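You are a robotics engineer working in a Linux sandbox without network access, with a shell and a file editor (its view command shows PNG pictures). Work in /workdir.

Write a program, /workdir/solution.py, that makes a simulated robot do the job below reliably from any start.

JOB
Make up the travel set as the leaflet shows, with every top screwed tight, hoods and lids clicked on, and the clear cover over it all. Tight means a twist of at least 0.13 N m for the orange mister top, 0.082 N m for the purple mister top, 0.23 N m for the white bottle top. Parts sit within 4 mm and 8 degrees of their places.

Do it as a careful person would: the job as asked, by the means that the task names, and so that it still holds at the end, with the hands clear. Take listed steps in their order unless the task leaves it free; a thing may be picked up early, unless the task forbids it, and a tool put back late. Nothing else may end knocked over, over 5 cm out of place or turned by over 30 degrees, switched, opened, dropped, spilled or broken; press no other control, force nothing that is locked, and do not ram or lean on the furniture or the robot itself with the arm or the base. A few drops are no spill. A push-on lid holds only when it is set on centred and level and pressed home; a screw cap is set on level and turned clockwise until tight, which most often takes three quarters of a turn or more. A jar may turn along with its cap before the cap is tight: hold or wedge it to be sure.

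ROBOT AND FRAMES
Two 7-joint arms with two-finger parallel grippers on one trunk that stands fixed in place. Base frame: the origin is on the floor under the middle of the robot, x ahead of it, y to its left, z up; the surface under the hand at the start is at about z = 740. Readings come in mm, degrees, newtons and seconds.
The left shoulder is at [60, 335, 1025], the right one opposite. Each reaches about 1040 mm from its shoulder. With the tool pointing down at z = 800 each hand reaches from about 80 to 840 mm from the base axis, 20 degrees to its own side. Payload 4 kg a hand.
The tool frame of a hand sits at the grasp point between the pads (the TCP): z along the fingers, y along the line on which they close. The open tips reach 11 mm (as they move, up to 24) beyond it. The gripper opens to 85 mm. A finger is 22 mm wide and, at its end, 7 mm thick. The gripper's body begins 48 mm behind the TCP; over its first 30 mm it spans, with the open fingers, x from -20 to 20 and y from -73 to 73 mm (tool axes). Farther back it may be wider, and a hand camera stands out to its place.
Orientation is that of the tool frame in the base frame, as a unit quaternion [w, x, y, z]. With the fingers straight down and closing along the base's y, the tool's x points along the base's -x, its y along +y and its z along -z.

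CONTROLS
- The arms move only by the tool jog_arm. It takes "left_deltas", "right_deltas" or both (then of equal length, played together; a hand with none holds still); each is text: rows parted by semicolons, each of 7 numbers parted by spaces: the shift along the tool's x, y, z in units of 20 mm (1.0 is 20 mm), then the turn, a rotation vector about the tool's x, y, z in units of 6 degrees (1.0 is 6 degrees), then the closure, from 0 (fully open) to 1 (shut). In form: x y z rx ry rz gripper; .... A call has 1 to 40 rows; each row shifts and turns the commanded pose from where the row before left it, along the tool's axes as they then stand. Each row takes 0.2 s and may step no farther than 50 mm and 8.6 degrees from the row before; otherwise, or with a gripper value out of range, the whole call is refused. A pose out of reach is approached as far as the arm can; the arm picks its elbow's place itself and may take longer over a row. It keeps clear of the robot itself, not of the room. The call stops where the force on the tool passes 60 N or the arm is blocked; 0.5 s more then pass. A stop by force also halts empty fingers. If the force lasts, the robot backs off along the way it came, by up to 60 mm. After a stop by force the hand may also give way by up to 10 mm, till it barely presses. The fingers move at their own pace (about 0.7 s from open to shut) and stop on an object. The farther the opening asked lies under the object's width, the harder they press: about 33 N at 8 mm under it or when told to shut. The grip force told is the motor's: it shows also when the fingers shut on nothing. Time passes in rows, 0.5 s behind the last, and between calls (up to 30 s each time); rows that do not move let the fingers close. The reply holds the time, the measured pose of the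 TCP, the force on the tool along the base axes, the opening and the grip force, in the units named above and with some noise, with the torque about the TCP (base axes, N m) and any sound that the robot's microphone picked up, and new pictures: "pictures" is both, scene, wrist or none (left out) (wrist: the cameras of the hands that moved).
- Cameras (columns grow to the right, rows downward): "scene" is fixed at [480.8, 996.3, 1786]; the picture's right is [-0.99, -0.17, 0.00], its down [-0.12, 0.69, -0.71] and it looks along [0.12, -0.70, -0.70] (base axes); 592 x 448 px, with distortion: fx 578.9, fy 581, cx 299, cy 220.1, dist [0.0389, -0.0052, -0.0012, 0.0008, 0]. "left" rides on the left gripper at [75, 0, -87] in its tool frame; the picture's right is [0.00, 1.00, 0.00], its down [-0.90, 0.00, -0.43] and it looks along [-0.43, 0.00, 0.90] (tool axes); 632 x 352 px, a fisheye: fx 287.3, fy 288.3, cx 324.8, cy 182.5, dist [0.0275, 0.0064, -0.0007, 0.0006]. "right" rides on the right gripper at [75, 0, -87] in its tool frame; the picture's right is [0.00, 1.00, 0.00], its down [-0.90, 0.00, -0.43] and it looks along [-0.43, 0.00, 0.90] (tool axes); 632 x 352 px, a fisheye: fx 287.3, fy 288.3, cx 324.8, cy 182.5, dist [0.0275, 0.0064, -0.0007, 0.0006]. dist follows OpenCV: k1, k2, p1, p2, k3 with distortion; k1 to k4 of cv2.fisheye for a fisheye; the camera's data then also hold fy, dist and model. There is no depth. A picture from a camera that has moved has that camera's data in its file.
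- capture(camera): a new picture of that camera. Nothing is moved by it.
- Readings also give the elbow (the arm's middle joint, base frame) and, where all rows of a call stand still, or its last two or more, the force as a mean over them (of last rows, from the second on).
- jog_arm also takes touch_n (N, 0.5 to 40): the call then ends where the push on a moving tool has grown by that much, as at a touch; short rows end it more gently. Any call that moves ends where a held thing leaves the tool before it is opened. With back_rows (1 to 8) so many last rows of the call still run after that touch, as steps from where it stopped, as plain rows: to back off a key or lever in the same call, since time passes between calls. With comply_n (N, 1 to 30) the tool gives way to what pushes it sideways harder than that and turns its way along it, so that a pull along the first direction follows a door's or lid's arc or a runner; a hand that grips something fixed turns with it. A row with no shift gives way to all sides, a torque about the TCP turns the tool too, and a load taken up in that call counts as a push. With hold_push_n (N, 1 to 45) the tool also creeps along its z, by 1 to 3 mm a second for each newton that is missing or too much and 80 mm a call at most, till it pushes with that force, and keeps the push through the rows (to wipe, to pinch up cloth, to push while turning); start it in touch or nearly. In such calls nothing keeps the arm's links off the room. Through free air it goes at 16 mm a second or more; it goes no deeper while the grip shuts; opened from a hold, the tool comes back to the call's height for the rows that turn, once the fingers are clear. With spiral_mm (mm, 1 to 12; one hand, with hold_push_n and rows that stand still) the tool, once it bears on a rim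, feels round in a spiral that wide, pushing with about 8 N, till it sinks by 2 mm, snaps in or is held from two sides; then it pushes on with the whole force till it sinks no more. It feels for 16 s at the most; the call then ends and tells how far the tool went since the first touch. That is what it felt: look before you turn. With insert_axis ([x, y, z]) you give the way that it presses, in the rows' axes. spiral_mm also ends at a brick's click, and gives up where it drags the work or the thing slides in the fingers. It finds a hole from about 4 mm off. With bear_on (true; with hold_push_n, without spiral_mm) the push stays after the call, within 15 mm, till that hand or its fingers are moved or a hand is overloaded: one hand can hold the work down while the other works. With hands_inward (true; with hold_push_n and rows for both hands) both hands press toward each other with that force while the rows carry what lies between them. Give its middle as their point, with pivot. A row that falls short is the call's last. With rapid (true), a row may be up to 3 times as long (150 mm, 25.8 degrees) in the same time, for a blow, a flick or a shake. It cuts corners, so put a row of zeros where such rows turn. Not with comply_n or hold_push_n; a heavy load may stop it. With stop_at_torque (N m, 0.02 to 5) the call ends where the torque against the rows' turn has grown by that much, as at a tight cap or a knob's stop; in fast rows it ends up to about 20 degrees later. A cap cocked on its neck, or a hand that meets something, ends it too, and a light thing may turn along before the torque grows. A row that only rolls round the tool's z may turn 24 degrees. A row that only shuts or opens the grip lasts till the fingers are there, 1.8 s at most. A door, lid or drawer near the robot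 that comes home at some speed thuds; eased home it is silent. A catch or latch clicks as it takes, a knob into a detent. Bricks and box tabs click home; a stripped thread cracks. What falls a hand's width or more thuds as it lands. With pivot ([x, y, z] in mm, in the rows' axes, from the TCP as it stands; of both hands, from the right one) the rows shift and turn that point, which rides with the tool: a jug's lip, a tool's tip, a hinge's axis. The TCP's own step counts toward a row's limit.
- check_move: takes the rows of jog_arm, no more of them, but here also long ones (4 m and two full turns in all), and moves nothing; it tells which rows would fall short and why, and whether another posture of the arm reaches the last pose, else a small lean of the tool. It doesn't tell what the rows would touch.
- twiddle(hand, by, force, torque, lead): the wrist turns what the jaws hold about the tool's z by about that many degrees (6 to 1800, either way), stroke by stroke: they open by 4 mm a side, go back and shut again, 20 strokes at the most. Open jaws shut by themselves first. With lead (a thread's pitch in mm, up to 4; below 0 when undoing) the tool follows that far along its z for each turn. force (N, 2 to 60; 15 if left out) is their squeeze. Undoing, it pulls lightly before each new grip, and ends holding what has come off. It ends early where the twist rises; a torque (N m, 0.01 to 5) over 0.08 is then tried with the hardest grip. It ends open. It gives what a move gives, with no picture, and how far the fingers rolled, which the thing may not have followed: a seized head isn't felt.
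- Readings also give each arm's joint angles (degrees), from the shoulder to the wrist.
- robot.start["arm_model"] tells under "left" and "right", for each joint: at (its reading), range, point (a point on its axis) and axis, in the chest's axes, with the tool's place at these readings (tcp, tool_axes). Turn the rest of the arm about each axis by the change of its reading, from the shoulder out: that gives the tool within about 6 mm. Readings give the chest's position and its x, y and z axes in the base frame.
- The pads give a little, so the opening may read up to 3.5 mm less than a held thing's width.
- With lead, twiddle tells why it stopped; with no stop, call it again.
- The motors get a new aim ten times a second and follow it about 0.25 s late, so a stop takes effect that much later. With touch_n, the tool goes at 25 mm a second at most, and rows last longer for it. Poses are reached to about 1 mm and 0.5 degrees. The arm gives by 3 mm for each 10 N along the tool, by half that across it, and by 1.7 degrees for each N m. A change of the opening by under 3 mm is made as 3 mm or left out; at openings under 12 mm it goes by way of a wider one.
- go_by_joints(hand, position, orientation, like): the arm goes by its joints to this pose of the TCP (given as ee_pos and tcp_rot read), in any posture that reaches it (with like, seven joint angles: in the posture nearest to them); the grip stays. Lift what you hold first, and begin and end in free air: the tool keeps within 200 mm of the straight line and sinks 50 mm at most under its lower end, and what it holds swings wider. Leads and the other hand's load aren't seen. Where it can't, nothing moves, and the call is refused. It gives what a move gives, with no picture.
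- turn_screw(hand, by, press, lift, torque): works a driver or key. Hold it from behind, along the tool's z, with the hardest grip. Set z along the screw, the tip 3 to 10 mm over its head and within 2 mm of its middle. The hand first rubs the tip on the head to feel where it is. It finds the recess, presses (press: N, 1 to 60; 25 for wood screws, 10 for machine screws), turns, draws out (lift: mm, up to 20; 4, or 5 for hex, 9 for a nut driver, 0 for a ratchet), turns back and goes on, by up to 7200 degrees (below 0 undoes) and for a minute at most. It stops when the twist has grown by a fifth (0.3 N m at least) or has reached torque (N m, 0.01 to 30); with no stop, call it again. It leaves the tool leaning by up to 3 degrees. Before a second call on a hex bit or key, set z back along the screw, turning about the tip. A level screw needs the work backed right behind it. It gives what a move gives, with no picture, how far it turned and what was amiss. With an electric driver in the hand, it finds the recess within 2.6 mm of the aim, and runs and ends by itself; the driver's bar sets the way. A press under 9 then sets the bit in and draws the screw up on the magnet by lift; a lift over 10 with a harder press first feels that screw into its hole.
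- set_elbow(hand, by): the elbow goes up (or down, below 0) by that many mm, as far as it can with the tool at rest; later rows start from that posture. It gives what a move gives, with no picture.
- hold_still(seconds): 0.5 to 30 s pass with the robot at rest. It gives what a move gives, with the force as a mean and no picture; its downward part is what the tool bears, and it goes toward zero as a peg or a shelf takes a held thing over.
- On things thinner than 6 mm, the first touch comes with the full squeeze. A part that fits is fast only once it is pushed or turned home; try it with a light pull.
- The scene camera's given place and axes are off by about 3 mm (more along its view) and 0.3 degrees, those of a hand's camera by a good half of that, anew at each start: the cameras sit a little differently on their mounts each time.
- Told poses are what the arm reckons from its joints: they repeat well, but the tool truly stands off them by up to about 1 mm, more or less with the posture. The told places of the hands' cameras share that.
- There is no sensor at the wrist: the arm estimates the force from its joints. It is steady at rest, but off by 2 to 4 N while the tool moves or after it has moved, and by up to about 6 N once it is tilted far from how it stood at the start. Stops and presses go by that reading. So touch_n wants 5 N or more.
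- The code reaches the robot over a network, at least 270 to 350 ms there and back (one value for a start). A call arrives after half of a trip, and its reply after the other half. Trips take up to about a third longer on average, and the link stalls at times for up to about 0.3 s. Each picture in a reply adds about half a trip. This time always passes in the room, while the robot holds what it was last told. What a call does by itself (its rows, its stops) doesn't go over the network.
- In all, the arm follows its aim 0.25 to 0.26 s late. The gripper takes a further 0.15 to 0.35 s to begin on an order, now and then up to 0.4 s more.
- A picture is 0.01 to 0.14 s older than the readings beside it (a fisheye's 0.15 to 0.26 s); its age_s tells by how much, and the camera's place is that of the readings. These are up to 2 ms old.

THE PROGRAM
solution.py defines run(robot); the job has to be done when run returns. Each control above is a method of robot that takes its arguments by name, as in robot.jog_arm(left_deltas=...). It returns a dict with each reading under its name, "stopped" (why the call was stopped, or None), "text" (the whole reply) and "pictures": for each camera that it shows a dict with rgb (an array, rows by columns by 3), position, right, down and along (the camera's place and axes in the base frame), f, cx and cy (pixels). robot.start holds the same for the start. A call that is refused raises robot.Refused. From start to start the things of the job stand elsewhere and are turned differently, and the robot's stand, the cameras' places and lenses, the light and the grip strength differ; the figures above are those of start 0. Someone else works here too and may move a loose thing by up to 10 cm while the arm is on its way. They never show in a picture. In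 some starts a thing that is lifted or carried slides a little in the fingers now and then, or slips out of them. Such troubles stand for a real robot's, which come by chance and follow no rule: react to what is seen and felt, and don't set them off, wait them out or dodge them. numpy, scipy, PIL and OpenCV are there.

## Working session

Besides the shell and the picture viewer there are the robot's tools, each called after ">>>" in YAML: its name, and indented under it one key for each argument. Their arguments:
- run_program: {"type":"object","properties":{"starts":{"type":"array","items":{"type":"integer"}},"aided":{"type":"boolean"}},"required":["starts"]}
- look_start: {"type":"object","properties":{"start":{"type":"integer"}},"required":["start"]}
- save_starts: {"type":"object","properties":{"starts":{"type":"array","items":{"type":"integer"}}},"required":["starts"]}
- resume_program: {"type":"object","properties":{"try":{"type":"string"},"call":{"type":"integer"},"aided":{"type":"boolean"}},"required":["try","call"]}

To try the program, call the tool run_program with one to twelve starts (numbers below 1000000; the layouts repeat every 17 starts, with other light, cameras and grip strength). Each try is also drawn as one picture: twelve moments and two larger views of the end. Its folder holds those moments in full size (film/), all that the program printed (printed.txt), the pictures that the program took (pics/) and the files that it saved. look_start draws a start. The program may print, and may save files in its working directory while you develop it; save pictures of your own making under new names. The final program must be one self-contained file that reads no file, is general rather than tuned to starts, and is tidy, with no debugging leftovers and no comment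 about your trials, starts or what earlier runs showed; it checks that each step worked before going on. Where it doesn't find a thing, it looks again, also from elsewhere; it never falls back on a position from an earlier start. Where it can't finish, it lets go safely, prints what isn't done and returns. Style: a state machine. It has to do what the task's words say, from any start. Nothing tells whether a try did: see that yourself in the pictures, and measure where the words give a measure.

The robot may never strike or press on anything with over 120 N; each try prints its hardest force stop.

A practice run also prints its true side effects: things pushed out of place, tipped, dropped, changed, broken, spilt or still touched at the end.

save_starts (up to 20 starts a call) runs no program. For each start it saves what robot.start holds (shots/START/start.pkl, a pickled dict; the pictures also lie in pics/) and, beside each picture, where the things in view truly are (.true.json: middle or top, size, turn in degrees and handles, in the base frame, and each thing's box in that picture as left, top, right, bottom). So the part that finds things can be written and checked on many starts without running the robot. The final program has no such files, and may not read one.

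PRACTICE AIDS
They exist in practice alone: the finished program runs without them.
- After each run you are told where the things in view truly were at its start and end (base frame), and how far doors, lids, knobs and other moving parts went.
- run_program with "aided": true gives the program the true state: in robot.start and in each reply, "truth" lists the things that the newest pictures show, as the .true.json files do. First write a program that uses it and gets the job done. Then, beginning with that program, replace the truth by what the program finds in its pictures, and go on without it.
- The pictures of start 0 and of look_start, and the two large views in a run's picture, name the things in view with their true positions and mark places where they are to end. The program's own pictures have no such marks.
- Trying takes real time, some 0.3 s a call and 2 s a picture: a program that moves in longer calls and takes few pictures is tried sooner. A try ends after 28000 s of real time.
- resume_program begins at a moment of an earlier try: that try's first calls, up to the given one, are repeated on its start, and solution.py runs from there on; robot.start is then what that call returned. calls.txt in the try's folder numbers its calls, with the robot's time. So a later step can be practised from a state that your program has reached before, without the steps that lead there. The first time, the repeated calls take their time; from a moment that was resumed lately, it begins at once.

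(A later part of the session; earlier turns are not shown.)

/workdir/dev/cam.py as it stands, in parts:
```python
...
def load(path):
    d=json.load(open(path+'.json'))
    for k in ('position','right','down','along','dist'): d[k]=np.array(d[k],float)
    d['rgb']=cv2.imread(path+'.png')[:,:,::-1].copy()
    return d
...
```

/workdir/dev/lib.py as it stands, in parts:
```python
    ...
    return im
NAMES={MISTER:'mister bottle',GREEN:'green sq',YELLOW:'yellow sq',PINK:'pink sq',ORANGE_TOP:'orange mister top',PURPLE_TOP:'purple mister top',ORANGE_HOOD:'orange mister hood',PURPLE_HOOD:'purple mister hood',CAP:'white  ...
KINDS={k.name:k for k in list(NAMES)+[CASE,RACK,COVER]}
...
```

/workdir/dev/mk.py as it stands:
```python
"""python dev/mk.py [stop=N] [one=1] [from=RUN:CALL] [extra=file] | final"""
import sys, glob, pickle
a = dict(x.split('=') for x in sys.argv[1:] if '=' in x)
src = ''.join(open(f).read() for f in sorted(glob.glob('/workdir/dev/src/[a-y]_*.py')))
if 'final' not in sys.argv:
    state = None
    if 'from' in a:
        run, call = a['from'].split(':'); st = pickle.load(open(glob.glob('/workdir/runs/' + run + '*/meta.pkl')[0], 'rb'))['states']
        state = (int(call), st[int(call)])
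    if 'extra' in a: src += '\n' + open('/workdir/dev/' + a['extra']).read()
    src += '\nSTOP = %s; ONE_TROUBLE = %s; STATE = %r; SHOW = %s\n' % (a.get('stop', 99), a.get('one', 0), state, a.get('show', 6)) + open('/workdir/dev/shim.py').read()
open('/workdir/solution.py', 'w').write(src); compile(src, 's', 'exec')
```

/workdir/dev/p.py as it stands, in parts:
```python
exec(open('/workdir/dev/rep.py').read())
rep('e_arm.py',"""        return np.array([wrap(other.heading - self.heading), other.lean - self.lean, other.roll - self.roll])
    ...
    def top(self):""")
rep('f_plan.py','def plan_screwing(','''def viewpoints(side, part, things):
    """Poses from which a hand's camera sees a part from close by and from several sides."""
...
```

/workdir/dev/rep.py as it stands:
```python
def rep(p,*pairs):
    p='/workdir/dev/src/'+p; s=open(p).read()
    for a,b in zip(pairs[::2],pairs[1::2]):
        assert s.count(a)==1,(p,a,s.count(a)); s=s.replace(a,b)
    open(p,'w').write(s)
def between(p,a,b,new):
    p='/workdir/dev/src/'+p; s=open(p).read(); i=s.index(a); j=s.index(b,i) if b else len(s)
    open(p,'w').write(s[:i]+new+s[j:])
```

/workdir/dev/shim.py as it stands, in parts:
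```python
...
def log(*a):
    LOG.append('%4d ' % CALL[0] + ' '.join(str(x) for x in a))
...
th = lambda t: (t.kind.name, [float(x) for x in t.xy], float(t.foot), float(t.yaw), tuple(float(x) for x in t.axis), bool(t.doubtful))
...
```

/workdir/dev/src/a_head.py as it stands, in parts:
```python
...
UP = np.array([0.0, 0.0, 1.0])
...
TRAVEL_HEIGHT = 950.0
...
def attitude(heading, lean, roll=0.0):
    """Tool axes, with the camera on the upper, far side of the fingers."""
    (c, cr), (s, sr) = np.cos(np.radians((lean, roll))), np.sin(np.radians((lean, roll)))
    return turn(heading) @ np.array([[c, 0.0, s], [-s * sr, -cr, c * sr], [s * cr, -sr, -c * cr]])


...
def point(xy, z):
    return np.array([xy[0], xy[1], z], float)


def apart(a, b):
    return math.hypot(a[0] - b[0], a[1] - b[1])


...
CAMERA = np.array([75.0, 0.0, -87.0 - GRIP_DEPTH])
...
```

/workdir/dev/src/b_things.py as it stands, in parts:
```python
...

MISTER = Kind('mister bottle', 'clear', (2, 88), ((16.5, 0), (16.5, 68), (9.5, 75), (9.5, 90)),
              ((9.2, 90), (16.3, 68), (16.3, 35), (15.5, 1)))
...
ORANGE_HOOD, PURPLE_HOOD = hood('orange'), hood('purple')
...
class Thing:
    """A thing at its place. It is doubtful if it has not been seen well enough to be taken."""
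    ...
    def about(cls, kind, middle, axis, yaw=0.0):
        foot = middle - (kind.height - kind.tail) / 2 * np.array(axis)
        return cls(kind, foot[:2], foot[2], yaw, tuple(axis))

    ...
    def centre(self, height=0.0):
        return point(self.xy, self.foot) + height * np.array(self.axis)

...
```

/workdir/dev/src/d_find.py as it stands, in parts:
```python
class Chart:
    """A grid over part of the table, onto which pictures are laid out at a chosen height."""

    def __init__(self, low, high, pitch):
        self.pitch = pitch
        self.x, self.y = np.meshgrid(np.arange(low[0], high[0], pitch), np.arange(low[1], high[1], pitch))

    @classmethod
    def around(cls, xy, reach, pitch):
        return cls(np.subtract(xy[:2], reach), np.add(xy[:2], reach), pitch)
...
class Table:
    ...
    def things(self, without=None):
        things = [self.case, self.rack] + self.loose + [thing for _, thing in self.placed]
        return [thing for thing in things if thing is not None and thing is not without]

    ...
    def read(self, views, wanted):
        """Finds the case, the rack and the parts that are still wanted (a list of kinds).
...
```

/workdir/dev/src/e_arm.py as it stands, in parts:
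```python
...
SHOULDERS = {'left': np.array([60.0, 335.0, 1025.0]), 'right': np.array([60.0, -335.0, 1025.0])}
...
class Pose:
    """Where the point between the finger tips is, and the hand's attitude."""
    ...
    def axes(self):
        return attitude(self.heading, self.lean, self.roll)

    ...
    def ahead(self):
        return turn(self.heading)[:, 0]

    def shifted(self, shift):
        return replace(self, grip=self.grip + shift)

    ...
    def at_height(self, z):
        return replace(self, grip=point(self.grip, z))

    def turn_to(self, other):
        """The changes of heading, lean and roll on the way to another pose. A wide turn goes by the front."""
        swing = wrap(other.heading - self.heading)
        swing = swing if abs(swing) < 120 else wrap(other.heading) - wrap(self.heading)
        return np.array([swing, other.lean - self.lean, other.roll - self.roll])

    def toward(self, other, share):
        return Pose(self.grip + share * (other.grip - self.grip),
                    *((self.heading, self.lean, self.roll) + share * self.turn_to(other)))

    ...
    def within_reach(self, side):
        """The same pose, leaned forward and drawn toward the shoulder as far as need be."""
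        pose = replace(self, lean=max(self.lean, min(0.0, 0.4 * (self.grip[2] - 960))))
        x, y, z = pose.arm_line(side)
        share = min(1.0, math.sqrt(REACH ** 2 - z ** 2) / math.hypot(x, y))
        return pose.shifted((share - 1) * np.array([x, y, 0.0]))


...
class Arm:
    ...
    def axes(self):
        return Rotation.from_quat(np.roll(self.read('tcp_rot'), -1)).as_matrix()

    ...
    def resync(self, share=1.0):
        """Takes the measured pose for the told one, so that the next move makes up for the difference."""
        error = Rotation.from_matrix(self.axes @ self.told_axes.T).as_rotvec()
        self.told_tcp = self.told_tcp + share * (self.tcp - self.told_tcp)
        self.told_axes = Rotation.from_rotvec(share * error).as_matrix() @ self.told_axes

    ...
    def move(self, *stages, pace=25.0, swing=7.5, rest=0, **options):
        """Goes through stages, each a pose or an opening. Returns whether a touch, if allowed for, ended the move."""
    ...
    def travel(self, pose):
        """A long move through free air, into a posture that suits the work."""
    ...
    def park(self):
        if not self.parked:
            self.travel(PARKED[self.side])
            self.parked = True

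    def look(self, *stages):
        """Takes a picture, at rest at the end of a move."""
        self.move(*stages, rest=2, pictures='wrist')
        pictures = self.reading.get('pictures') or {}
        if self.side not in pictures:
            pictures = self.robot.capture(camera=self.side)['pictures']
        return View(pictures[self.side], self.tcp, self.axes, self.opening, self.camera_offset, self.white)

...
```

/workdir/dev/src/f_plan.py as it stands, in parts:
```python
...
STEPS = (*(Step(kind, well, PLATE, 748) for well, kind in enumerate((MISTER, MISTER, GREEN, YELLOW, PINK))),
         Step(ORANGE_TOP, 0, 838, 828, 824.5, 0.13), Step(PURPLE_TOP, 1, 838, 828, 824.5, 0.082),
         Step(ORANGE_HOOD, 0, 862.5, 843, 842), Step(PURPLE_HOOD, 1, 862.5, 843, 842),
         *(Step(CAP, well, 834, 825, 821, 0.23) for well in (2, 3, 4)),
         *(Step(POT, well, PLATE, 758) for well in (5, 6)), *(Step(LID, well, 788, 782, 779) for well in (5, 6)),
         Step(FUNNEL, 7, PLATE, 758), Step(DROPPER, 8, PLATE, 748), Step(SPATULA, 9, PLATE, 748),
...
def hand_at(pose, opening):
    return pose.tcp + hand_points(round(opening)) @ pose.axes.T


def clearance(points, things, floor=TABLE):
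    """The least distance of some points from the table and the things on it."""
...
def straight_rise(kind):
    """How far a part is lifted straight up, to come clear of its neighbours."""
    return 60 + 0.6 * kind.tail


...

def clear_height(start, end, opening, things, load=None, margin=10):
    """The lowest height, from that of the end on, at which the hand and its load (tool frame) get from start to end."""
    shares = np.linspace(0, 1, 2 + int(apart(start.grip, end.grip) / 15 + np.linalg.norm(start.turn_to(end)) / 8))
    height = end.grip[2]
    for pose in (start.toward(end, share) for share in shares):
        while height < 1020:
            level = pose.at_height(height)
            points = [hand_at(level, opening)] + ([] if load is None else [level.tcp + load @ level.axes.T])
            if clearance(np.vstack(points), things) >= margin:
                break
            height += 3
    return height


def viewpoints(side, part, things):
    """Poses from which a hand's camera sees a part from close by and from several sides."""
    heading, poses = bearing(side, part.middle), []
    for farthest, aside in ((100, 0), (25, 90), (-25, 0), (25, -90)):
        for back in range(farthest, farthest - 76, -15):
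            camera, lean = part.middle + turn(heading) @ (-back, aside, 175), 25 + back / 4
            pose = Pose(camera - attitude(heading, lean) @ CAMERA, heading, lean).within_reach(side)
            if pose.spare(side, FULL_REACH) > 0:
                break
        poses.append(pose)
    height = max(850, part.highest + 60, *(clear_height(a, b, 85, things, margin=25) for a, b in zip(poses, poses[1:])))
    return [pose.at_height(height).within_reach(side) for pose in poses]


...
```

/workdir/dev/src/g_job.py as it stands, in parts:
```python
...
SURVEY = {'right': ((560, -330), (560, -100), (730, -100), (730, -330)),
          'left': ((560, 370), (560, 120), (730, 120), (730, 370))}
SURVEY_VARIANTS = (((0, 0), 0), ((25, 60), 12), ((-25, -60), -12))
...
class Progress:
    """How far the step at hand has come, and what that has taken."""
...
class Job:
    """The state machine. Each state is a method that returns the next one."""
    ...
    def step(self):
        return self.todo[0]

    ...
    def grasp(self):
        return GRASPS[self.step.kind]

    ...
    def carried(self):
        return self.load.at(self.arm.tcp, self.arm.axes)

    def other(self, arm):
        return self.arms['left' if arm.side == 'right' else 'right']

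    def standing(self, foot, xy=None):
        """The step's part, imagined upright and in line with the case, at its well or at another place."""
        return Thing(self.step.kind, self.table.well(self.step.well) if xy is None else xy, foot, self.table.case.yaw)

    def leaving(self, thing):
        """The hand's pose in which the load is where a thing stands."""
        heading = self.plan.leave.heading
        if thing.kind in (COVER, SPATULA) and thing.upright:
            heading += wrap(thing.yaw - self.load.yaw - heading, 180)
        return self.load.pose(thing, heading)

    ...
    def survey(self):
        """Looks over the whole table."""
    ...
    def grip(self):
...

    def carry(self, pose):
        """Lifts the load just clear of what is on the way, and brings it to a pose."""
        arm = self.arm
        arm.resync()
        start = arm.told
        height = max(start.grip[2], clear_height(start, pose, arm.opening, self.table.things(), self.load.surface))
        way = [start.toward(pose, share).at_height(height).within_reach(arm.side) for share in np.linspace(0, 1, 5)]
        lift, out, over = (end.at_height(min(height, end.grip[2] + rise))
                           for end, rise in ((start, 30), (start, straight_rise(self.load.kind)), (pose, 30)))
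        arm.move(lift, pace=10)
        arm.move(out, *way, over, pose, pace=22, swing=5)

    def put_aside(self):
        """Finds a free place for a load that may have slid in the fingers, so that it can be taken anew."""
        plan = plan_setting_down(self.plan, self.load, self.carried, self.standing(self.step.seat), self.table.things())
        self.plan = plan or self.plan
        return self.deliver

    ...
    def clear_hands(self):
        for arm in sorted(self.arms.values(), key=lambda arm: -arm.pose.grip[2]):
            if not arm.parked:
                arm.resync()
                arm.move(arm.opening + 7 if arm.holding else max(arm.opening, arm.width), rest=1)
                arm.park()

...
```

View /workdir/v/a.png

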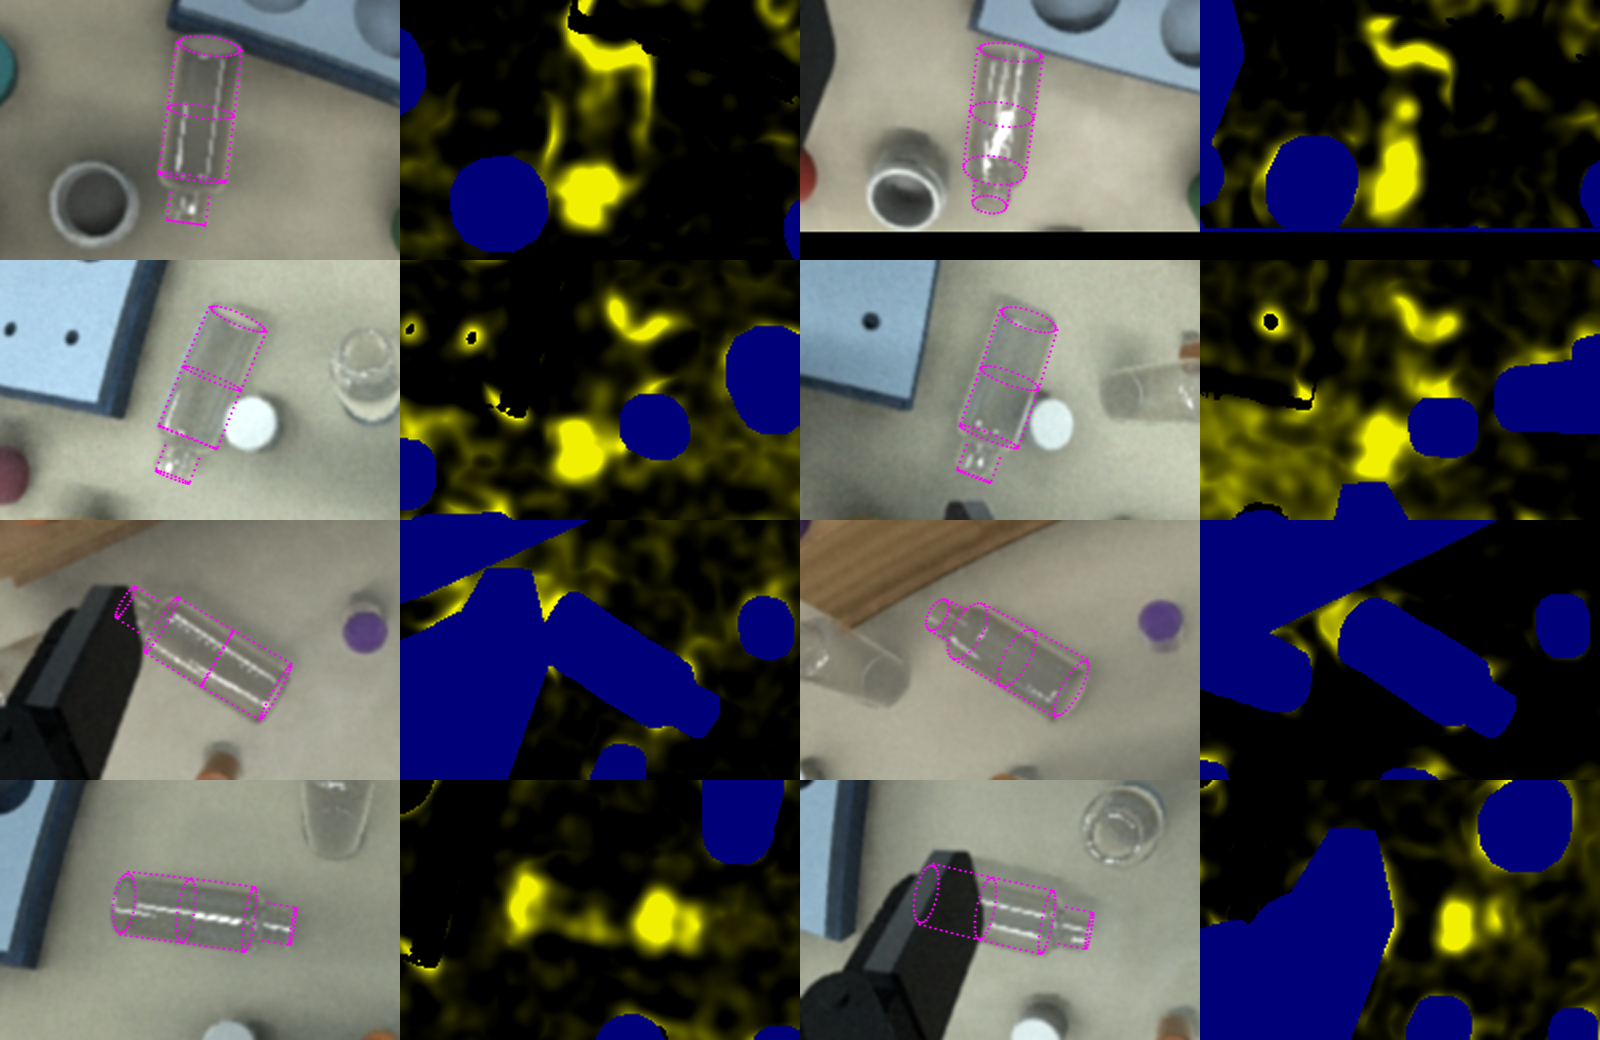

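```bash
cd /workdir; cat > /tmp/e.py <<'E'
exec(open('/workdir/dev/rep.py').read())
between('f_plan.py','def clear_height(','def viewpoints(','''def clear_way(start, end, opening, things, load=None, margin=10):
    """Poses from the start to over the end, which rise only as the hand and its load (tool frame) have to."""
    shares = np.linspace(0, 1, 2 + int(apart(start.grip, end.grip) / 18 + np.linalg.norm(start.turn_to(end)) / 8))
    height, way = start.grip[2], []
    for pose in (start.toward(end, share) for share in shares):
        while height < 1020:
            level = pose.at_height(height)
            points = [hand_at(level, opening)] + ([] if load is None else [level.tcp + load @ level.axes.T])
            if clearance(np.vstack(points), things) >= margin:
                break
            height += 3
        way.append(pose.at_height(height))
    return way


def clear_height(start, end, *arguments, **options):
    """The lowest height, from that of the end on, at which there is a level way from start to end."""
    return clear_way(start.at_height(end.grip[2]), end, *arguments, **options)[-1].grip[2]


''')
between('g_job.py','    def carry(','    def put_aside(','''    def carry(self, pose):
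        """Brings the load to a pose. It is kept just clear of what is under it, so that it can't fall far."""
        arm = self.arm
        arm.resync()
        start = arm.told
        way = clear_way(start, pose, arm.opening, self.table.things(), self.load.surface)
        heights = [ahead.grip[2] for ahead in way[1:]] + [max(way[-1].grip[2], pose.grip[2])]
        lift, out, over = (end.at_height(min(height, end.grip[2] + rise)) for end, height, rise in (
            (start, heights[0], 30), (start, heights[0], straight_rise(self.load.kind)), (pose, heights[-1], 30)))
        way = [spot.at_height(height).within_reach(arm.side) for spot, height in zip(way, heights)]
        arm.move(lift, pace=10)
        arm.move(out, *way, over, pose, pace=22, swing=5)

''')
E
python /tmp/e.py; cat > dev/x6.py <<'E'
# experiment: collects pictures of fallen parts
import random
def _run(self):
    r = random.Random(int(self.robot.start['pictures']['left']['rgb'].sum() % 100000))
    self.survey(); fallen = []
    for i in (0, 1, 7, 8, 9):
        self.todo = [STEPS[i]] + [s for s in STEPS if s is not STEPS[i]]; self.progress = Progress(failures=1)
        try:
            state = self.choose
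            while state.__name__ not in ('deliver', 'inspect'): state = state()
            if state.__name__ == 'inspect': continue
            arm = self.arm; arm.resync(); start = arm.told
            end = self.leaving(self.standing(self.step.rim + 6)); end = end.shifted(-45 * end.ahead)
            spot = start.toward(end, r.choice((r.uniform(0.1, 1), 1)))
            if i > 1: spot = spot.at_height(start.grip[2] + 25)
            spot = replace(spot, lean=spot.lean + r.choice((-24, 24))).shifted(10 * UP)
            self.carry(spot.at_height(clear_height(spot, spot, arm.opening, self.table.things(), self.load.surface)))
            try: arm.move(self.grasp.wide + 10, rest=6)
            except Trouble: pass
            log('!! DROP', i, self.carried.centre().round(0))
        except Trouble as e: log('!! skip', e)
        self.load = None; self.clear_hands()
    self.todo = list(STEPS); self.progress = Progress()
    known = [th(t) for t in self.table.things()]
    rounds = []
    for _ in range(2):
        shift, heading = SURVEY_VARIANTS[self.surveys % 3]; self.surveys += 1; calls = []
        for side, places in SURVEY.items():
            arm = self.arms[side]; self.other(arm).park(); camera = attitude(heading, 25) @ CAMERA
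            poses = [Pose(point(np.add(xy, shift), 1040) - camera, heading, 25).within_reach(side) for xy in places]
            arm.travel(poses[0].at_height(TRAVEL_HEIGHT)); calls += [arm.look(85, pose).call for pose in poses]
        rounds.append(calls)
    truth = self.robot.truth; close = []
    for t in truth:
        kind = MISTER if 'mister bottle' in t['name'] else ORANGE_HOOD if 'orange mister hood' in t['name'] else PURPLE_HOOD if 'purple mister hood' in t['name'] else None
        if kind and t['centre'][2] > 700:
            part = Thing.about(kind, np.add(t['centre'], (r.uniform(-15, 15), r.uniform(-15, 15), 0)), np.array([1.0, 0, 0]))
            arm = min(self.arms.values(), key=lambda arm: apart(part.middle, SHOULDERS[arm.side])); self.other(arm).park()
            poses = viewpoints(arm.side, part, self.table.things())
            arm.travel(poses[0].at_height(max(TRAVEL_HEIGHT, poses[0].grip[2])))
            close.append((kind.name, t, part.middle, [arm.look(85, pose).call for pose in poses]))
    META['x6'] = dict(known=known, rounds=rounds, truth=truth, close=close)
Job.run = _run
E
python dev/mk.py extra=x6.py show=0
```

```text
(no output)
```

>>> run_program:
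  starts: [17,18,19,20,21,22,23,24,25,26,27,28]
  aided: true

```text
start 17: the program ran to its end; ended at 399 s after 126 calls; force stops 0; side effects: none; picture: runs/044_start17/film.png
truly, at the start (base frame, mm): travel case middle [733.0, 34.0, 755.0], turned -96.0 degrees; mister bottle middle [632.0, -172.0, 785.0], turned -102.0 degrees; mister bottle middle [641.0, -237.0, 785.0], turned -86.0 degrees; green squeeze bottle middle [606.0, 38.0, 783.0], turned -95.0 degrees; yellow squeeze bottle middle [536.0, -132.0, 783.0], turned -110.0 degrees; pink squeeze bottle middle [565.0, -18.0, 783.0], turned -95.0 degrees; cream pot middle [584.0, 211.0, 755.0], turned -81.0 degrees; cream pot middle [543.0, 115.0, 755.0], turned -74.0 degrees; travel funnel middle [563.0, 290.0, 767.0], turned -107.0 degrees; dropper middle [725.0, -347.0, 788.0], turned -114.0 degrees; cream spatula middle [746.0, -301.0, 785.0], turned -114.0 degrees; case cover middle [734.0, 432.0, 806.0], turned -3.0 degrees; orange mister top middle [773.0, -242.0, 803.0], turned -114.0 degrees; orange mister hood middle [652.0, -306.0, 752.0], turned -89.0 degrees; purple mister top middle [796.0, -192.0, 803.0], turned -114.0 degrees; purple mister hood middle [581.0, -367.0, 752.0], turned -70.0 degrees
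truly, at the end (base frame, mm): travel case middle [733.0, 34.0, 755.0], turned -96.0 degrees; mister bottle middle [620.0, 156.0, 757.0], turned -162.0 degrees; mister bottle middle [774.0, 116.0, 787.0], turned -111.0 degrees; green squeeze bottle middle [606.0, 38.0, 783.0], turned -95.0 degrees; yellow squeeze bottle middle [536.0, -132.0, 783.0], turned -110.0 degrees; pink squeeze bottle middle [565.0, -18.0, 783.0], turned -95.0 degrees; cream pot middle [583.0, 212.0, 755.0], turned -80.0 degrees; cream pot middle [543.0, 115.0, 755.0], turned -74.0 degrees; travel funnel middle [563.0, 290.0, 767.0], turned -107.0 degrees; dropper middle [725.0, -347.0, 788.0], turned -114.0 degrees; cream spatula middle [746.0, -301.0, 785.0], turned -114.0 degrees; case cover middle [734.0, 432.0, 806.0], turned -3.0 degrees; orange mister top middle [773.0, -242.0, 803.0], turned -114.0 degrees; orange mister hood middle [665.0, -200.0, 751.0], turned -73.0 degrees; purple mister top middle [796.0, -192.0, 803.0], turned -114.0 degrees; purple mister hood middle [704.0, 92.0, 769.0], turned 72.0 degrees
left | 20 | cpu 20

start 18: the program ran to its end; ended at 404 s after 128 calls; force stops 0; side effects: none; picture: runs/044_start18/film.png
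truly, at the start (base frame, mm): travel case middle [713.0, 46.0, 755.0], turned -96.0 degrees; mister bottle middle [645.0, -159.0, 785.0], turned -83.0 degrees; mister bottle middle [616.0, -243.0, 785.0], turned -84.0 degrees; green squeeze bottle middle [571.0, 35.0, 783.0], turned -71.0 degrees; yellow squeeze bottle middle [578.0, -119.0, 783.0], turned -103.0 degrees; pink squeeze bottle middle [537.0, -49.0, 783.0], turned -62.0 degrees; cream pot middle [531.0, 207.0, 755.0], turned -91.0 degrees; cream pot middle [585.0, 116.0, 755.0], turned -109.0 degrees; travel funnel middle [586.0, 323.0, 767.0], turned -105.0 degrees; dropper middle [712.0, -365.0, 788.0], turned -94.0 degrees; cream spatula middle [715.0, -315.0, 785.0], turned -94.0 degrees; case cover middle [675.0, 445.0, 806.0], turned -3.0 degrees; orange mister top middle [719.0, -250.0, 803.0], turned -94.0 degrees; orange mister hood middle [783.0, -211.0, 752.0], turned -82.0 degrees; purple mister top middle [722.0, -195.0, 803.0], turned -94.0 degrees; purple mister hood middle [650.0, -367.0, 752.0], turned -116.0 degrees
truly, at the end (base frame, mm): 
left | 20 | cpu 26

start 19: the program ran to its end; ended at 386 s after 124 calls; force stops 0; side effects: none; picture: runs/044_start19/film.png
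truly, at the start (base frame, mm): travel case middle [730.0, 35.0, 755.0], turned -82.0 degrees; mister bottle middle [611.0, -186.0, 785.0], turned -87.0 degrees; mister bottle middle [629.0, -254.0, 785.0], turned -85.0 degrees; green squeeze bottle middle [538.0, 29.0, 783.0], turned -101.0 degrees; yellow squeeze bottle middle [557.0, -123.0, 783.0], turned -97.0 degrees; pink squeeze bottle middle [557.0, -42.0, 783.0], turned -106.0 degrees; cream pot middle [552.0, 196.0, 755.0], turned -84.0 degrees; cream pot middle [565.0, 109.0, 755.0], turned -69.0 degrees; travel funnel middle [554.0, 273.0, 767.0], turned -87.0 degrees; dropper middle [724.0, -345.0, 788.0], turned -112.0 degrees; cream spatula middle [743.0, -299.0, 785.0], turned -112.0 degrees; case cover middle [720.0, 443.0, 806.0], turned 7.0 degrees; orange mister top middle [767.0, -238.0, 803.0], turned -112.0 degrees; orange mister hood middle [569.0, -254.0, 752.0], turned -90.0 degrees; purple mister top middle [788.0, -187.0, 803.0], turned -112.0 degrees; purple mister hood middle [654.0, -327.0, 752.0], turned -114.0 degrees
truly, at the end (base frame, mm): travel case middle [741.0, 92.0, 755.0], turned -83.0 degrees; mister bottle middle [751.0, 201.0, 786.0], turned -116.0 degrees; mister bottle middle [728.0, 48.0, 786.0], turned -18.0 degrees; green squeeze bottle middle [538.0, 29.0, 783.0], turned -101.0 degrees; yellow squeeze bottle middle [557.0, -123.0, 783.0], turned -97.0 degrees; pink squeeze bottle middle [557.0, -42.0, 783.0], turned -106.0 degrees; cream pot middle [552.0, 196.0, 755.0], turned -84.0 degrees; cream pot middle [565.0, 109.0, 755.0], turned -69.0 degrees; travel funnel middle [554.0, 273.0, 767.0], turned -87.0 degrees; dropper middle [724.0, -345.0, 788.0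], turned -112.0 degrees; cream spatula middle [743.0, -299.0, 785.0], turned -112.0 degrees; case cover middle [720.0, 443.0, 806.0], turned 7.0 degrees; orange mister top middle [767.0, -238.0, 803.0], turned -112.0 degrees; orange mister hood middle [636.0, 231.0, 752.0], turned -58.0 degrees; purple mister top middle [788.0, -187.0, 803.0], turned -112.0 degrees; purple mister hood middle [704.0, 16.0, 781.0], turned -62.0 degrees
left | 20 | cpu 20

start 20: the program ran to its end; ended at 390 s after 125 calls; force stops 0; side effects: none; picture: runs/044_start20/film.png
truly, at the start (base frame, mm): travel case middle [731.0, 25.0, 755.0], turned -87.0 degrees; mister bottle middle [708.0, -186.0, 785.0], turned -92.0 degrees; mister bottle middle [617.0, -233.0, 785.0], turned -125.0 degrees; green squeeze bottle middle [590.0, 23.0, 783.0], turned -90.0 degrees; yellow squeeze bottle middle [576.0, -127.0, 783.0], turned -101.0 degrees; pink squeeze bottle middle [558.0, -54.0, 783.0], turned -63.0 degrees; cream pot middle [565.0, 207.0, 755.0], turned -110.0 degrees; cream pot middle [586.0, 112.0, 755.0], turned -86.0 degrees; travel funnel middle [561.0, 304.0, 767.0], turned -74.0 degrees; dropper middle [773.0, -372.0, 788.0], turned -99.0 degrees; cream spatula middle [781.0, -323.0, 785.0], turned -99.0 degrees; case cover middle [687.0, 430.0, 806.0], turned 4.0 degrees; orange mister top middle [792.0, -259.0, 803.0], turned -99.0 degrees; orange mister hood middle [597.0, -318.0, 752.0], turned -115.0 degrees; purple mister top middle [800.0, -205.0, 803.0], turned -99.0 degrees; purple mister hood middle [556.0, -374.0, 752.0], turned -121.0 degrees
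truly, at the end (base frame, mm): travel case middle [732.0, 26.0, 755.0], turned -87.0 degrees; mister bottle middle [746.0, -8.0, 786.0], turned -96.0 degrees; mister bottle middle [755.0, 61.0, 786.0], turned -143.0 degrees; green squeeze bottle middle [590.0, 23.0, 783.0], turned -90.0 degrees; yellow squeeze bottle middle [576.0, -127.0, 783.0], turned -101.0 degrees; pink squeeze bottle middle [558.0, -54.0, 783.0], turned -63.0 degrees; cream pot middle [565.0, 207.0, 755.0], turned -110.0 degrees; cream pot middle [586.0, 112.0, 755.0], turned -86.0 degrees; travel funnel middle [561.0, 304.0, 767.0], turned -74.0 degrees; dropper middle [773.0, -372.0, 788.0], turned -99.0 degrees; cream spatula middle [781.0, -323.0, 785.0], turned -99.0 degrees; case cover middle [687.0, 430.0, 806.0], turned 4.0 degrees; orange mister top middle [792.0, -259.0, 803.0], turned -99.0 degrees; orange mister hood middle [692.0, 135.0, 769.0], turned 2.0 degrees; purple mister top middle [800.0, -205.0, 803.0], turned -99.0 degrees; purple mister hood middle [695.0, 72.0, 770.0], turned 167.0 degrees
left | 20 | cpu 20

start 21: the program ran to its end; ended at 377 s after 119 calls; force stops 0; side effects: none; picture: runs/044_start21/film.png
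truly, at the start (base frame, mm): travel case middle [721.0, 50.0, 755.0], turned -97.0 degrees; mister bottle middle [680.0, -154.0, 785.0], turned -94.0 degrees; mister bottle middle [625.0, -159.0, 785.0], turned -86.0 degrees; green squeeze bottle middle [543.0, 35.0, 783.0], turned -102.0 degrees; yellow squeeze bottle middle [580.0, -87.0, 783.0], turned -78.0 degrees; pink squeeze bottle middle [565.0, -25.0, 783.0], turned -88.0 degrees; cream pot middle [550.0, 208.0, 755.0], turned -103.0 degrees; cream pot middle [578.0, 137.0, 755.0], turned -104.0 degrees; travel funnel middle [551.0, 279.0, 767.0], turned -85.0 degrees; dropper middle [769.0, -367.0, 788.0], turned -92.0 degrees; cream spatula middle [771.0, -317.0, 785.0], turned -92.0 degrees; case cover middle [741.0, 430.0, 806.0], turned -16.0 degrees; orange mister top middle [774.0, -252.0, 803.0], turned -92.0 degrees; orange mister hood middle [669.0, -244.0, 752.0], turned -128.0 degrees; purple mister top middle [776.0, -197.0, 803.0], turned -92.0 degrees; purple mister hood middle [649.0, -360.0, 752.0], turned -116.0 degrees
truly, at the end (base frame, mm): travel case middle [721.0, 50.0, 755.0], turned -97.0 degrees; mister bottle middle [587.0, 234.0, 756.0], turned -7.0 degrees; mister bottle middle [619.0, 217.0, 756.0], turned -7.0 degrees; green squeeze bottle middle [543.0, 35.0, 783.0], turned -102.0 degrees; yellow squeeze bottle middle [580.0, -87.0, 783.0], turned -78.0 degrees; pink squeeze bottle middle [565.0, -25.0, 783.0], turned -88.0 degrees; cream pot middle [548.0, 209.0, 755.0], turned -102.0 degrees; cream pot middle [578.0, 137.0, 755.0], turned -104.0 degrees; travel funnel middle [551.0, 279.0, 767.0], turned -85.0 degrees; dropper middle [769.0, -367.0, 788.0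], turned -92.0 degrees; cream spatula middle [771.0, -317.0, 785.0], turned -92.0 degrees; case cover middle [741.0, 430.0, 806.0], turned -16.0 degrees; orange mister top middle [774.0, -252.0, 803.0], turned -92.0 degrees; orange mister hood middle [694.0, 155.0, 774.0], turned -11.0 degrees; purple mister top middle [776.0, -197.0, 803.0], turned -92.0 degrees; purple mister hood middle [682.0, 22.0, 769.0], turned -93.0 degrees
left | 20 | cpu 20

start 22: the program ran to its end; ended at 403 s after 126 calls; force stops 0; side effects: none; picture: runs/044_start22/film.png
truly, at the start (base frame, mm): travel case middle [729.0, 42.0, 755.0], turned -96.0 degrees; mister bottle middle [610.0, -110.0, 785.0], turned -82.0 degrees; mister bottle middle [651.0, -228.0, 785.0], turned -65.0 degrees; green squeeze bottle middle [595.0, 80.0, 783.0], turned -96.0 degrees; yellow squeeze bottle middle [537.0, -98.0, 783.0], turned -124.0 degrees; pink squeeze bottle middle [569.0, -9.0, 783.0], turned -59.0 degrees; cream pot middle [536.0, 197.0, 755.0], turned -78.0 degrees; cream pot middle [603.0, 144.0, 755.0], turned -105.0 degrees; travel funnel middle [567.0, 276.0, 767.0], turned -86.0 degrees; dropper middle [751.0, -391.0, 788.0], turned -79.0 degrees; cream spatula middle [742.0, -342.0, 785.0], turned -79.0 degrees; case cover middle [667.0, 423.0, 806.0], turned 2.0 degrees; orange mister top middle [729.0, -278.0, 803.0], turned -79.0 degrees; orange mister hood middle [566.0, -297.0, 752.0], turned -107.0 degrees; purple mister top middle [718.0, -224.0, 803.0], turned -79.0 degrees; purple mister hood middle [635.0, -391.0, 752.0], turned -106.0 degrees
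truly, at the end (base frame, mm): travel case middle [729.0, 42.0, 755.0], turned -96.0 degrees; mister bottle middle [587.0, 252.0, 757.0], turned 122.0 degrees; mister bottle middle [780.0, 155.0, 787.0], turned 69.0 degrees; green squeeze bottle middle [595.0, 80.0, 783.0], turned -96.0 degrees; yellow squeeze bottle middle [537.0, -98.0, 783.0], turned -124.0 degrees; pink squeeze bottle middle [569.0, -9.0, 783.0], turned -59.0 degrees; cream pot middle [536.0, 197.0, 755.0], turned -78.0 degrees; cream pot middle [600.0, 144.0, 755.0], turned -105.0 degrees; travel funnel middle [565.0, 280.0, 767.0], turned -86.0 degrees; dropper middle [751.0, -391.0, 788.0], turned -79.0 degrees; cream spatula middle [742.0, -342.0, 785.0], turned -79.0 degrees; case cover middle [667.0, 423.0, 806.0], turned 2.0 degrees; orange mister top middle [729.0, -278.0, 803.0], turned -79.0 degrees; orange mister hood middle [606.0, -115.0, 751.0], turned -66.0 degrees; purple mister top middle [718.0, -224.0, 803.0], turned -79.0 degrees; purple mister hood middle [687.0, -74.0, 782.0], turned -86.0 degrees
left | 20 | cpu 20

start 23: the program ran to its end; ended at 405 s after 126 calls; force stops 0; side effects: none; picture: runs/044_start23/film.png
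truly, at the start (base frame, mm): travel case middle [703.0, 33.0, 755.0], turned -85.0 degrees; mister bottle middle [657.0, -184.0, 785.0], turned -106.0 degrees; mister bottle middle [641.0, -245.0, 785.0], turned -121.0 degrees; green squeeze bottle middle [567.0, 25.0, 783.0], turned -100.0 degrees; yellow squeeze bottle middle [573.0, -126.0, 783.0], turned -60.0 degrees; pink squeeze bottle middle [521.0, -55.0, 783.0], turned -86.0 degrees; cream pot middle [549.0, 204.0, 755.0], turned -125.0 degrees; cream pot middle [581.0, 116.0, 755.0], turned -85.0 degrees; travel funnel middle [577.0, 276.0, 767.0], turned -83.0 degrees; dropper middle [724.0, -354.0, 788.0], turned -92.0 degrees; cream spatula middle [726.0, -304.0, 785.0], turned -92.0 degrees; case cover middle [673.0, 421.0, 806.0], turned -11.0 degrees; orange mister top middle [728.0, -239.0, 803.0], turned -92.0 degrees; orange mister hood middle [658.0, -297.0, 752.0], turned -79.0 degrees; purple mister top middle [730.0, -184.0, 803.0], turned -92.0 degrees; purple mister hood middle [542.0, -343.0, 752.0], turned -107.0 degrees
truly, at the end (base frame, mm): travel case middle [703.0, 33.0, 755.0], turned -85.0 degrees; mister bottle middle [714.0, 165.0, 785.0], turned -103.0 degrees; mister bottle middle [627.0, -118.0, 774.0], turned -97.0 degrees; green squeeze bottle middle [567.0, 25.0, 783.0], turned -100.0 degrees; yellow squeeze bottle middle [566.0, -126.0, 783.0], turned -61.0 degrees; pink squeeze bottle middle [521.0, -55.0, 783.0], turned -86.0 degrees; cream pot middle [549.0, 204.0, 755.0], turned -125.0 degrees; cream pot middle [581.0, 116.0, 755.0], turned -85.0 degrees; travel funnel middle [577.0, 276.0, 767.0], turned -83.0 degrees; dropper middle [724.0, -354.0, 788.0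], turned -92.0 degrees; cream spatula middle [726.0, -304.0, 785.0], turned -92.0 degrees; case cover middle [673.0, 421.0, 806.0], turned -11.0 degrees; orange mister top middle [728.0, -239.0, 803.0], turned -92.0 degrees; orange mister hood middle [706.0, 138.0, 782.0], turned -47.0 degrees; purple mister top middle [730.0, -184.0, 803.0], turned -92.0 degrees; purple mister hood middle [673.0, 114.0, 782.0], turned -65.0 degrees
left | 20 | cpu 20

start 24: the program ran to its end; ended at 389 s after 125 calls; force stops 0; side effects: none; picture: runs/044_start24/film.png
truly, at the start (base frame, mm): travel case middle [737.0, 54.0, 755.0], turned -99.0 degrees; mister bottle middle [609.0, -158.0, 785.0], turned -94.0 degrees; mister bottle middle [626.0, -222.0, 785.0], turned -108.0 degrees; green squeeze bottle middle [598.0, 33.0, 783.0], turned -109.0 degrees; yellow squeeze bottle middle [550.0, -133.0, 783.0], turned -98.0 degrees; pink squeeze bottle middle [598.0, -47.0, 783.0], turned -108.0 degrees; cream pot middle [532.0, 190.0, 755.0], turned -97.0 degrees; cream pot middle [590.0, 99.0, 755.0], turned -82.0 degrees; travel funnel middle [543.0, 252.0, 767.0], turned -90.0 degrees; dropper middle [757.0, -338.0, 788.0], turned -74.0 degrees; cream spatula middle [744.0, -290.0, 785.0], turned -74.0 degrees; case cover middle [790.0, 397.0, 806.0], turned -1.0 degrees; orange mister top middle [726.0, -227.0, 803.0], turned -74.0 degrees; orange mister hood middle [634.0, -285.0, 752.0], turned -100.0 degrees; purple mister top middle [712.0, -174.0, 803.0], turned -74.0 degrees; purple mister hood middle [747.0, -397.0, 752.0], turned -92.0 degrees
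truly, at the end (base frame, mm): travel case middle [737.0, 54.0, 755.0], turned -99.0 degrees; mister bottle middle [718.0, 311.0, 756.0], turned 92.0 degrees; mister bottle middle [748.0, 278.0, 768.0], turned 82.0 degrees; green squeeze bottle middle [598.0, 33.0, 783.0], turned -109.0 degrees; yellow squeeze bottle middle [550.0, -133.0, 783.0], turned -98.0 degrees; pink squeeze bottle middle [598.0, -47.0, 783.0], turned -108.0 degrees; cream pot middle [532.0, 190.0, 755.0], turned -97.0 degrees; cream pot middle [590.0, 99.0, 755.0], turned -82.0 degrees; travel funnel middle [543.0, 252.0, 767.0], turned -90.0 degrees; dropper middle [757.0, -337.0, 788.0], turned -74.0 degrees; cream spatula middle [744.0, -289.0, 785.0], turned -74.0 degrees; case cover middle [790.0, 397.0, 806.0], turned -1.0 degrees; orange mister top middle [726.0, -227.0, 803.0], turned -74.0 degrees; orange mister hood middle [678.0, -57.0, 782.0], turned -83.0 degrees; purple mister top middle [711.0, -174.0, 803.0], turned -74.0 degrees; purple mister hood middle [990.0, -324.0, 751.0], turned -41.0 degrees
left | 20 | cpu 19

start 25: the program ran to its end; ended at 391 s after 126 calls; force stops 0; side effects: none; picture: runs/044_start25/film.png
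truly, at the start (base frame, mm): travel case middle [673.0, 38.0, 755.0], turned -91.0 degrees; mister bottle middle [674.0, -182.0, 785.0], turned -86.0 degrees; mister bottle middle [641.0, -251.0, 785.0], turned -88.0 degrees; green squeeze bottle middle [562.0, 24.0, 783.0], turned -96.0 degrees; yellow squeeze bottle middle [528.0, -110.0, 783.0], turned -79.0 degrees; pink squeeze bottle middle [558.0, -42.0, 783.0], turned -100.0 degrees; cream pot middle [561.0, 195.0, 755.0], turned -93.0 degrees; cream pot middle [531.0, 113.0, 755.0], turned -107.0 degrees; travel funnel middle [542.0, 279.0, 767.0], turned -81.0 degrees; dropper middle [760.0, -350.0, 788.0], turned -115.0 degrees; cream spatula middle [781.0, -305.0, 785.0], turned -115.0 degrees; case cover middle [743.0, 419.0, 806.0], turned -2.0 degrees; orange mister top middle [808.0, -246.0, 803.0], turned -115.0 degrees; orange mister hood middle [676.0, -304.0, 752.0], turned -69.0 degrees; purple mister top middle [831.0, -196.0, 803.0], turned -115.0 degrees; purple mister hood middle [655.0, -385.0, 752.0], turned -98.0 degrees
truly, at the end (base frame, mm): travel case middle [673.0, 38.0, 755.0], turned -91.0 degrees; mister bottle middle [621.0, 163.0, 786.0], turned 94.0 degrees; mister bottle middle [616.0, 99.0, 786.0], turned -26.0 degrees; green squeeze bottle middle [562.0, 24.0, 783.0], turned -96.0 degrees; yellow squeeze bottle middle [528.0, -110.0, 783.0], turned -79.0 degrees; pink squeeze bottle middle [558.0, -42.0, 783.0], turned -100.0 degrees; cream pot middle [561.0, 195.0, 755.0], turned -93.0 degrees; cream pot middle [531.0, 113.0, 755.0], turned -107.0 degrees; travel funnel middle [542.0, 279.0, 767.0], turned -81.0 degrees; dropper middle [760.0, -350.0, 788.0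], turned -115.0 degrees; cream spatula middle [781.0, -305.0, 785.0], turned -115.0 degrees; case cover middle [743.0, 419.0, 806.0], turned -2.0 degrees; orange mister top middle [808.0, -246.0, 803.0], turned -115.0 degrees; orange mister hood middle [663.0, 124.0, 782.0], turned -37.0 degrees; purple mister top middle [831.0, -196.0, 803.0], turned -115.0 degrees; purple mister hood middle [675.0, 80.0, 782.0], turned -61.0 degrees
left | 20 | cpu 19

start 26: the program ran to its end; ended at 377 s after 124 calls; force stops 0; side effects: none; picture: runs/044_start26/film.png
truly, at the start (base frame, mm): travel case middle [668.0, 26.0, 755.0], turned -91.0 degrees; mister bottle middle [646.0, -170.0, 785.0], turned -99.0 degrees; mister bottle middle [616.0, -245.0, 785.0], turned -86.0 degrees; green squeeze bottle middle [558.0, 48.0, 783.0], turned -82.0 degrees; yellow squeeze bottle middle [532.0, -99.0, 783.0], turned -85.0 degrees; pink squeeze bottle middle [559.0, -31.0, 783.0], turned -91.0 degrees; cream pot middle [550.0, 185.0, 755.0], turned -72.0 degrees; cream pot middle [539.0, 109.0, 755.0], turned -99.0 degrees; travel funnel middle [565.0, 286.0, 767.0], turned -87.0 degrees; dropper middle [764.0, -387.0, 788.0], turned -80.0 degrees; cream spatula middle [756.0, -337.0, 785.0], turned -80.0 degrees; case cover middle [777.0, 405.0, 806.0], turned 8.0 degrees; orange mister top middle [745.0, -273.0, 803.0], turned -80.0 degrees; orange mister hood middle [661.0, -281.0, 752.0], turned -84.0 degrees; purple mister top middle [735.0, -219.0, 803.0], turned -80.0 degrees; purple mister hood middle [645.0, -357.0, 752.0], turned -89.0 degrees
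truly, at the end (base frame, mm): travel case middle [668.0, 26.0, 755.0], turned -91.0 degrees; mister bottle middle [578.0, 111.0, 757.0], turned -172.0 degrees; mister bottle middle [615.0, 127.0, 786.0], turned 150.0 degrees; green squeeze bottle middle [558.0, 47.0, 783.0], turned -82.0 degrees; yellow squeeze bottle middle [532.0, -100.0, 783.0], turned -85.0 degrees; pink squeeze bottle middle [559.0, -31.0, 783.0], turned -91.0 degrees; cream pot middle [550.0, 185.0, 755.0], turned -72.0 degrees; cream pot middle [535.0, 110.0, 755.0], turned -95.0 degrees; travel funnel middle [565.0, 286.0, 767.0], turned -87.0 degrees; dropper middle [764.0, -387.0, 788.0], turned -80.0 degrees; cream spatula middle [756.0, -337.0, 785.0], turned -80.0 degrees; case cover middle [777.0, 405.0, 806.0], turned 8.0 degrees; orange mister top middle [745.0, -273.0, 803.0], turned -80.0 degrees; orange mister hood middle [677.0, 122.0, 782.0], turned -99.0 degrees; purple mister top middle [735.0, -219.0, 803.0], turned -80.0 degrees; purple mister hood middle [652.0, 55.0, 782.0], turned -44.0 degrees
left | 20 | cpu 20

start 27: the program ran to its end; ended at 369 s after 119 calls; force stops 0; side effects: none; picture: runs/044_start27/film.png
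truly, at the start (base frame, mm): travel case middle [708.0, 54.0, 755.0], turned -77.0 degrees; mister bottle middle [626.0, -175.0, 785.0], turned -73.0 degrees; mister bottle middle [632.0, -254.0, 785.0], turned -110.0 degrees; green squeeze bottle middle [530.0, 40.0, 783.0], turned -91.0 degrees; yellow squeeze bottle middle [537.0, -133.0, 783.0], turned -80.0 degrees; pink squeeze bottle middle [562.0, -36.0, 783.0], turned -100.0 degrees; cream pot middle [538.0, 190.0, 755.0], turned -87.0 degrees; cream pot middle [560.0, 112.0, 755.0], turned -85.0 degrees; travel funnel middle [583.0, 296.0, 767.0], turned -92.0 degrees; dropper middle [832.0, -332.0, 788.0], turned -59.0 degrees; cream spatula middle [806.0, -289.0, 785.0], turned -59.0 degrees; case cover middle [701.0, 440.0, 806.0], turned 2.0 degrees; orange mister top middle [773.0, -234.0, 803.0], turned -59.0 degrees; orange mister hood middle [607.0, -306.0, 752.0], turned -115.0 degrees; purple mister top middle [745.0, -186.0, 803.0], turned -59.0 degrees; purple mister hood middle [609.0, -348.0, 752.0], turned -91.0 degrees
truly, at the end (base frame, mm): travel case middle [708.0, 54.0, 755.0], turned -77.0 degrees; mister bottle middle [622.0, 234.0, 756.0], turned 83.0 degrees; mister bottle middle [672.0, 145.0, 787.0], turned 146.0 degrees; green squeeze bottle middle [530.0, 40.0, 783.0], turned -91.0 degrees; yellow squeeze bottle middle [537.0, -133.0, 783.0], turned -80.0 degrees; pink squeeze bottle middle [562.0, -36.0, 783.0], turned -100.0 degrees; cream pot middle [538.0, 190.0, 755.0], turned -87.0 degrees; cream pot middle [560.0, 112.0, 755.0], turned -85.0 degrees; travel funnel middle [583.0, 296.0, 767.0], turned -92.0 degrees; dropper middle [832.0, -332.0, 788.0], turned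 -59.0 degrees; cream spatula middle [806.0, -289.0, 785.0], turned -59.0 degrees; case cover middle [701.0, 440.0, 806.0], turned 2.0 degrees; orange mister top middle [773.0, -234.0, 803.0], turned -59.0 degrees; orange mister hood middle [630.0, 30.0, 751.0], turned 16.0 degrees; purple mister top middle [745.0, -186.0, 803.0], turned -59.0 degrees; purple mister hood middle [541.0, -421.0, 752.0], turned -90.0 degrees
left | 20 | cpu 20

start 28: the program ran to its end; ended at 382 s after 126 calls; force stops 0; side effects: none; picture: runs/044_start28/film.png
truly, at the start (base frame, mm): travel case middle [730.0, 60.0, 755.0], turned -92.0 degrees; mister bottle middle [676.0, -160.0, 785.0], turned -80.0 degrees; mister bottle middle [684.0, -258.0, 785.0], turned -89.0 degrees; green squeeze bottle middle [612.0, 65.0, 783.0], turned -89.0 degrees; yellow squeeze bottle middle [566.0, -129.0, 783.0], turned -84.0 degrees; pink squeeze bottle middle [610.0, -36.0, 783.0], turned -120.0 degrees; cream pot middle [556.0, 213.0, 755.0], turned -97.0 degrees; cream pot middle [576.0, 137.0, 755.0], turned -104.0 degrees; travel funnel middle [550.0, 279.0, 767.0], turned -83.0 degrees; dropper middle [743.0, -348.0, 788.0], turned -95.0 degrees; cream spatula middle [747.0, -298.0, 785.0], turned -95.0 degrees; case cover middle [741.0, 446.0, 806.0], turned -6.0 degrees; orange mister top middle [753.0, -233.0, 803.0], turned -95.0 degrees; orange mister hood middle [555.0, -205.0, 752.0], turned -110.0 degrees; purple mister top middle [757.0, -179.0, 803.0], turned -95.0 degrees; purple mister hood middle [683.0, -395.0, 752.0], turned -54.0 degrees
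truly, at the end (base frame, mm): travel case middle [730.0, 60.0, 755.0], turned -92.0 degrees; mister bottle middle [644.0, -103.0, 757.0], turned -136.0 degrees; mister bottle middle [670.0, -203.0, 757.0], turned -85.0 degrees; green squeeze bottle middle [612.0, 65.0, 783.0], turned -89.0 degrees; yellow squeeze bottle middle [565.0, -129.0, 783.0], turned -84.0 degrees; pink squeeze bottle middle [610.0, -36.0, 783.0], turned -120.0 degrees; cream pot middle [556.0, 213.0, 755.0], turned -97.0 degrees; cream pot middle [576.0, 137.0, 755.0], turned -104.0 degrees; travel funnel middle [550.0, 279.0, 767.0], turned -83.0 degrees; dropper middle [743.0, -348.0, 788.0], turned -95.0 degrees; cream spatula middle [747.0, -298.0, 785.0], turned -95.0 degrees; case cover middle [741.0, 446.0, 806.0], turned -6.0 degrees; orange mister top middle [753.0, -233.0, 803.0], turned -95.0 degrees; orange mister hood middle [594.0, -103.0, 751.0], turned -139.0 degrees; purple mister top middle [757.0, -179.0, 803.0], turned -95.0 degrees; purple mister hood middle [711.0, 31.0, 769.0], turned -2.0 degrees
left | 20 | cpu 20
```

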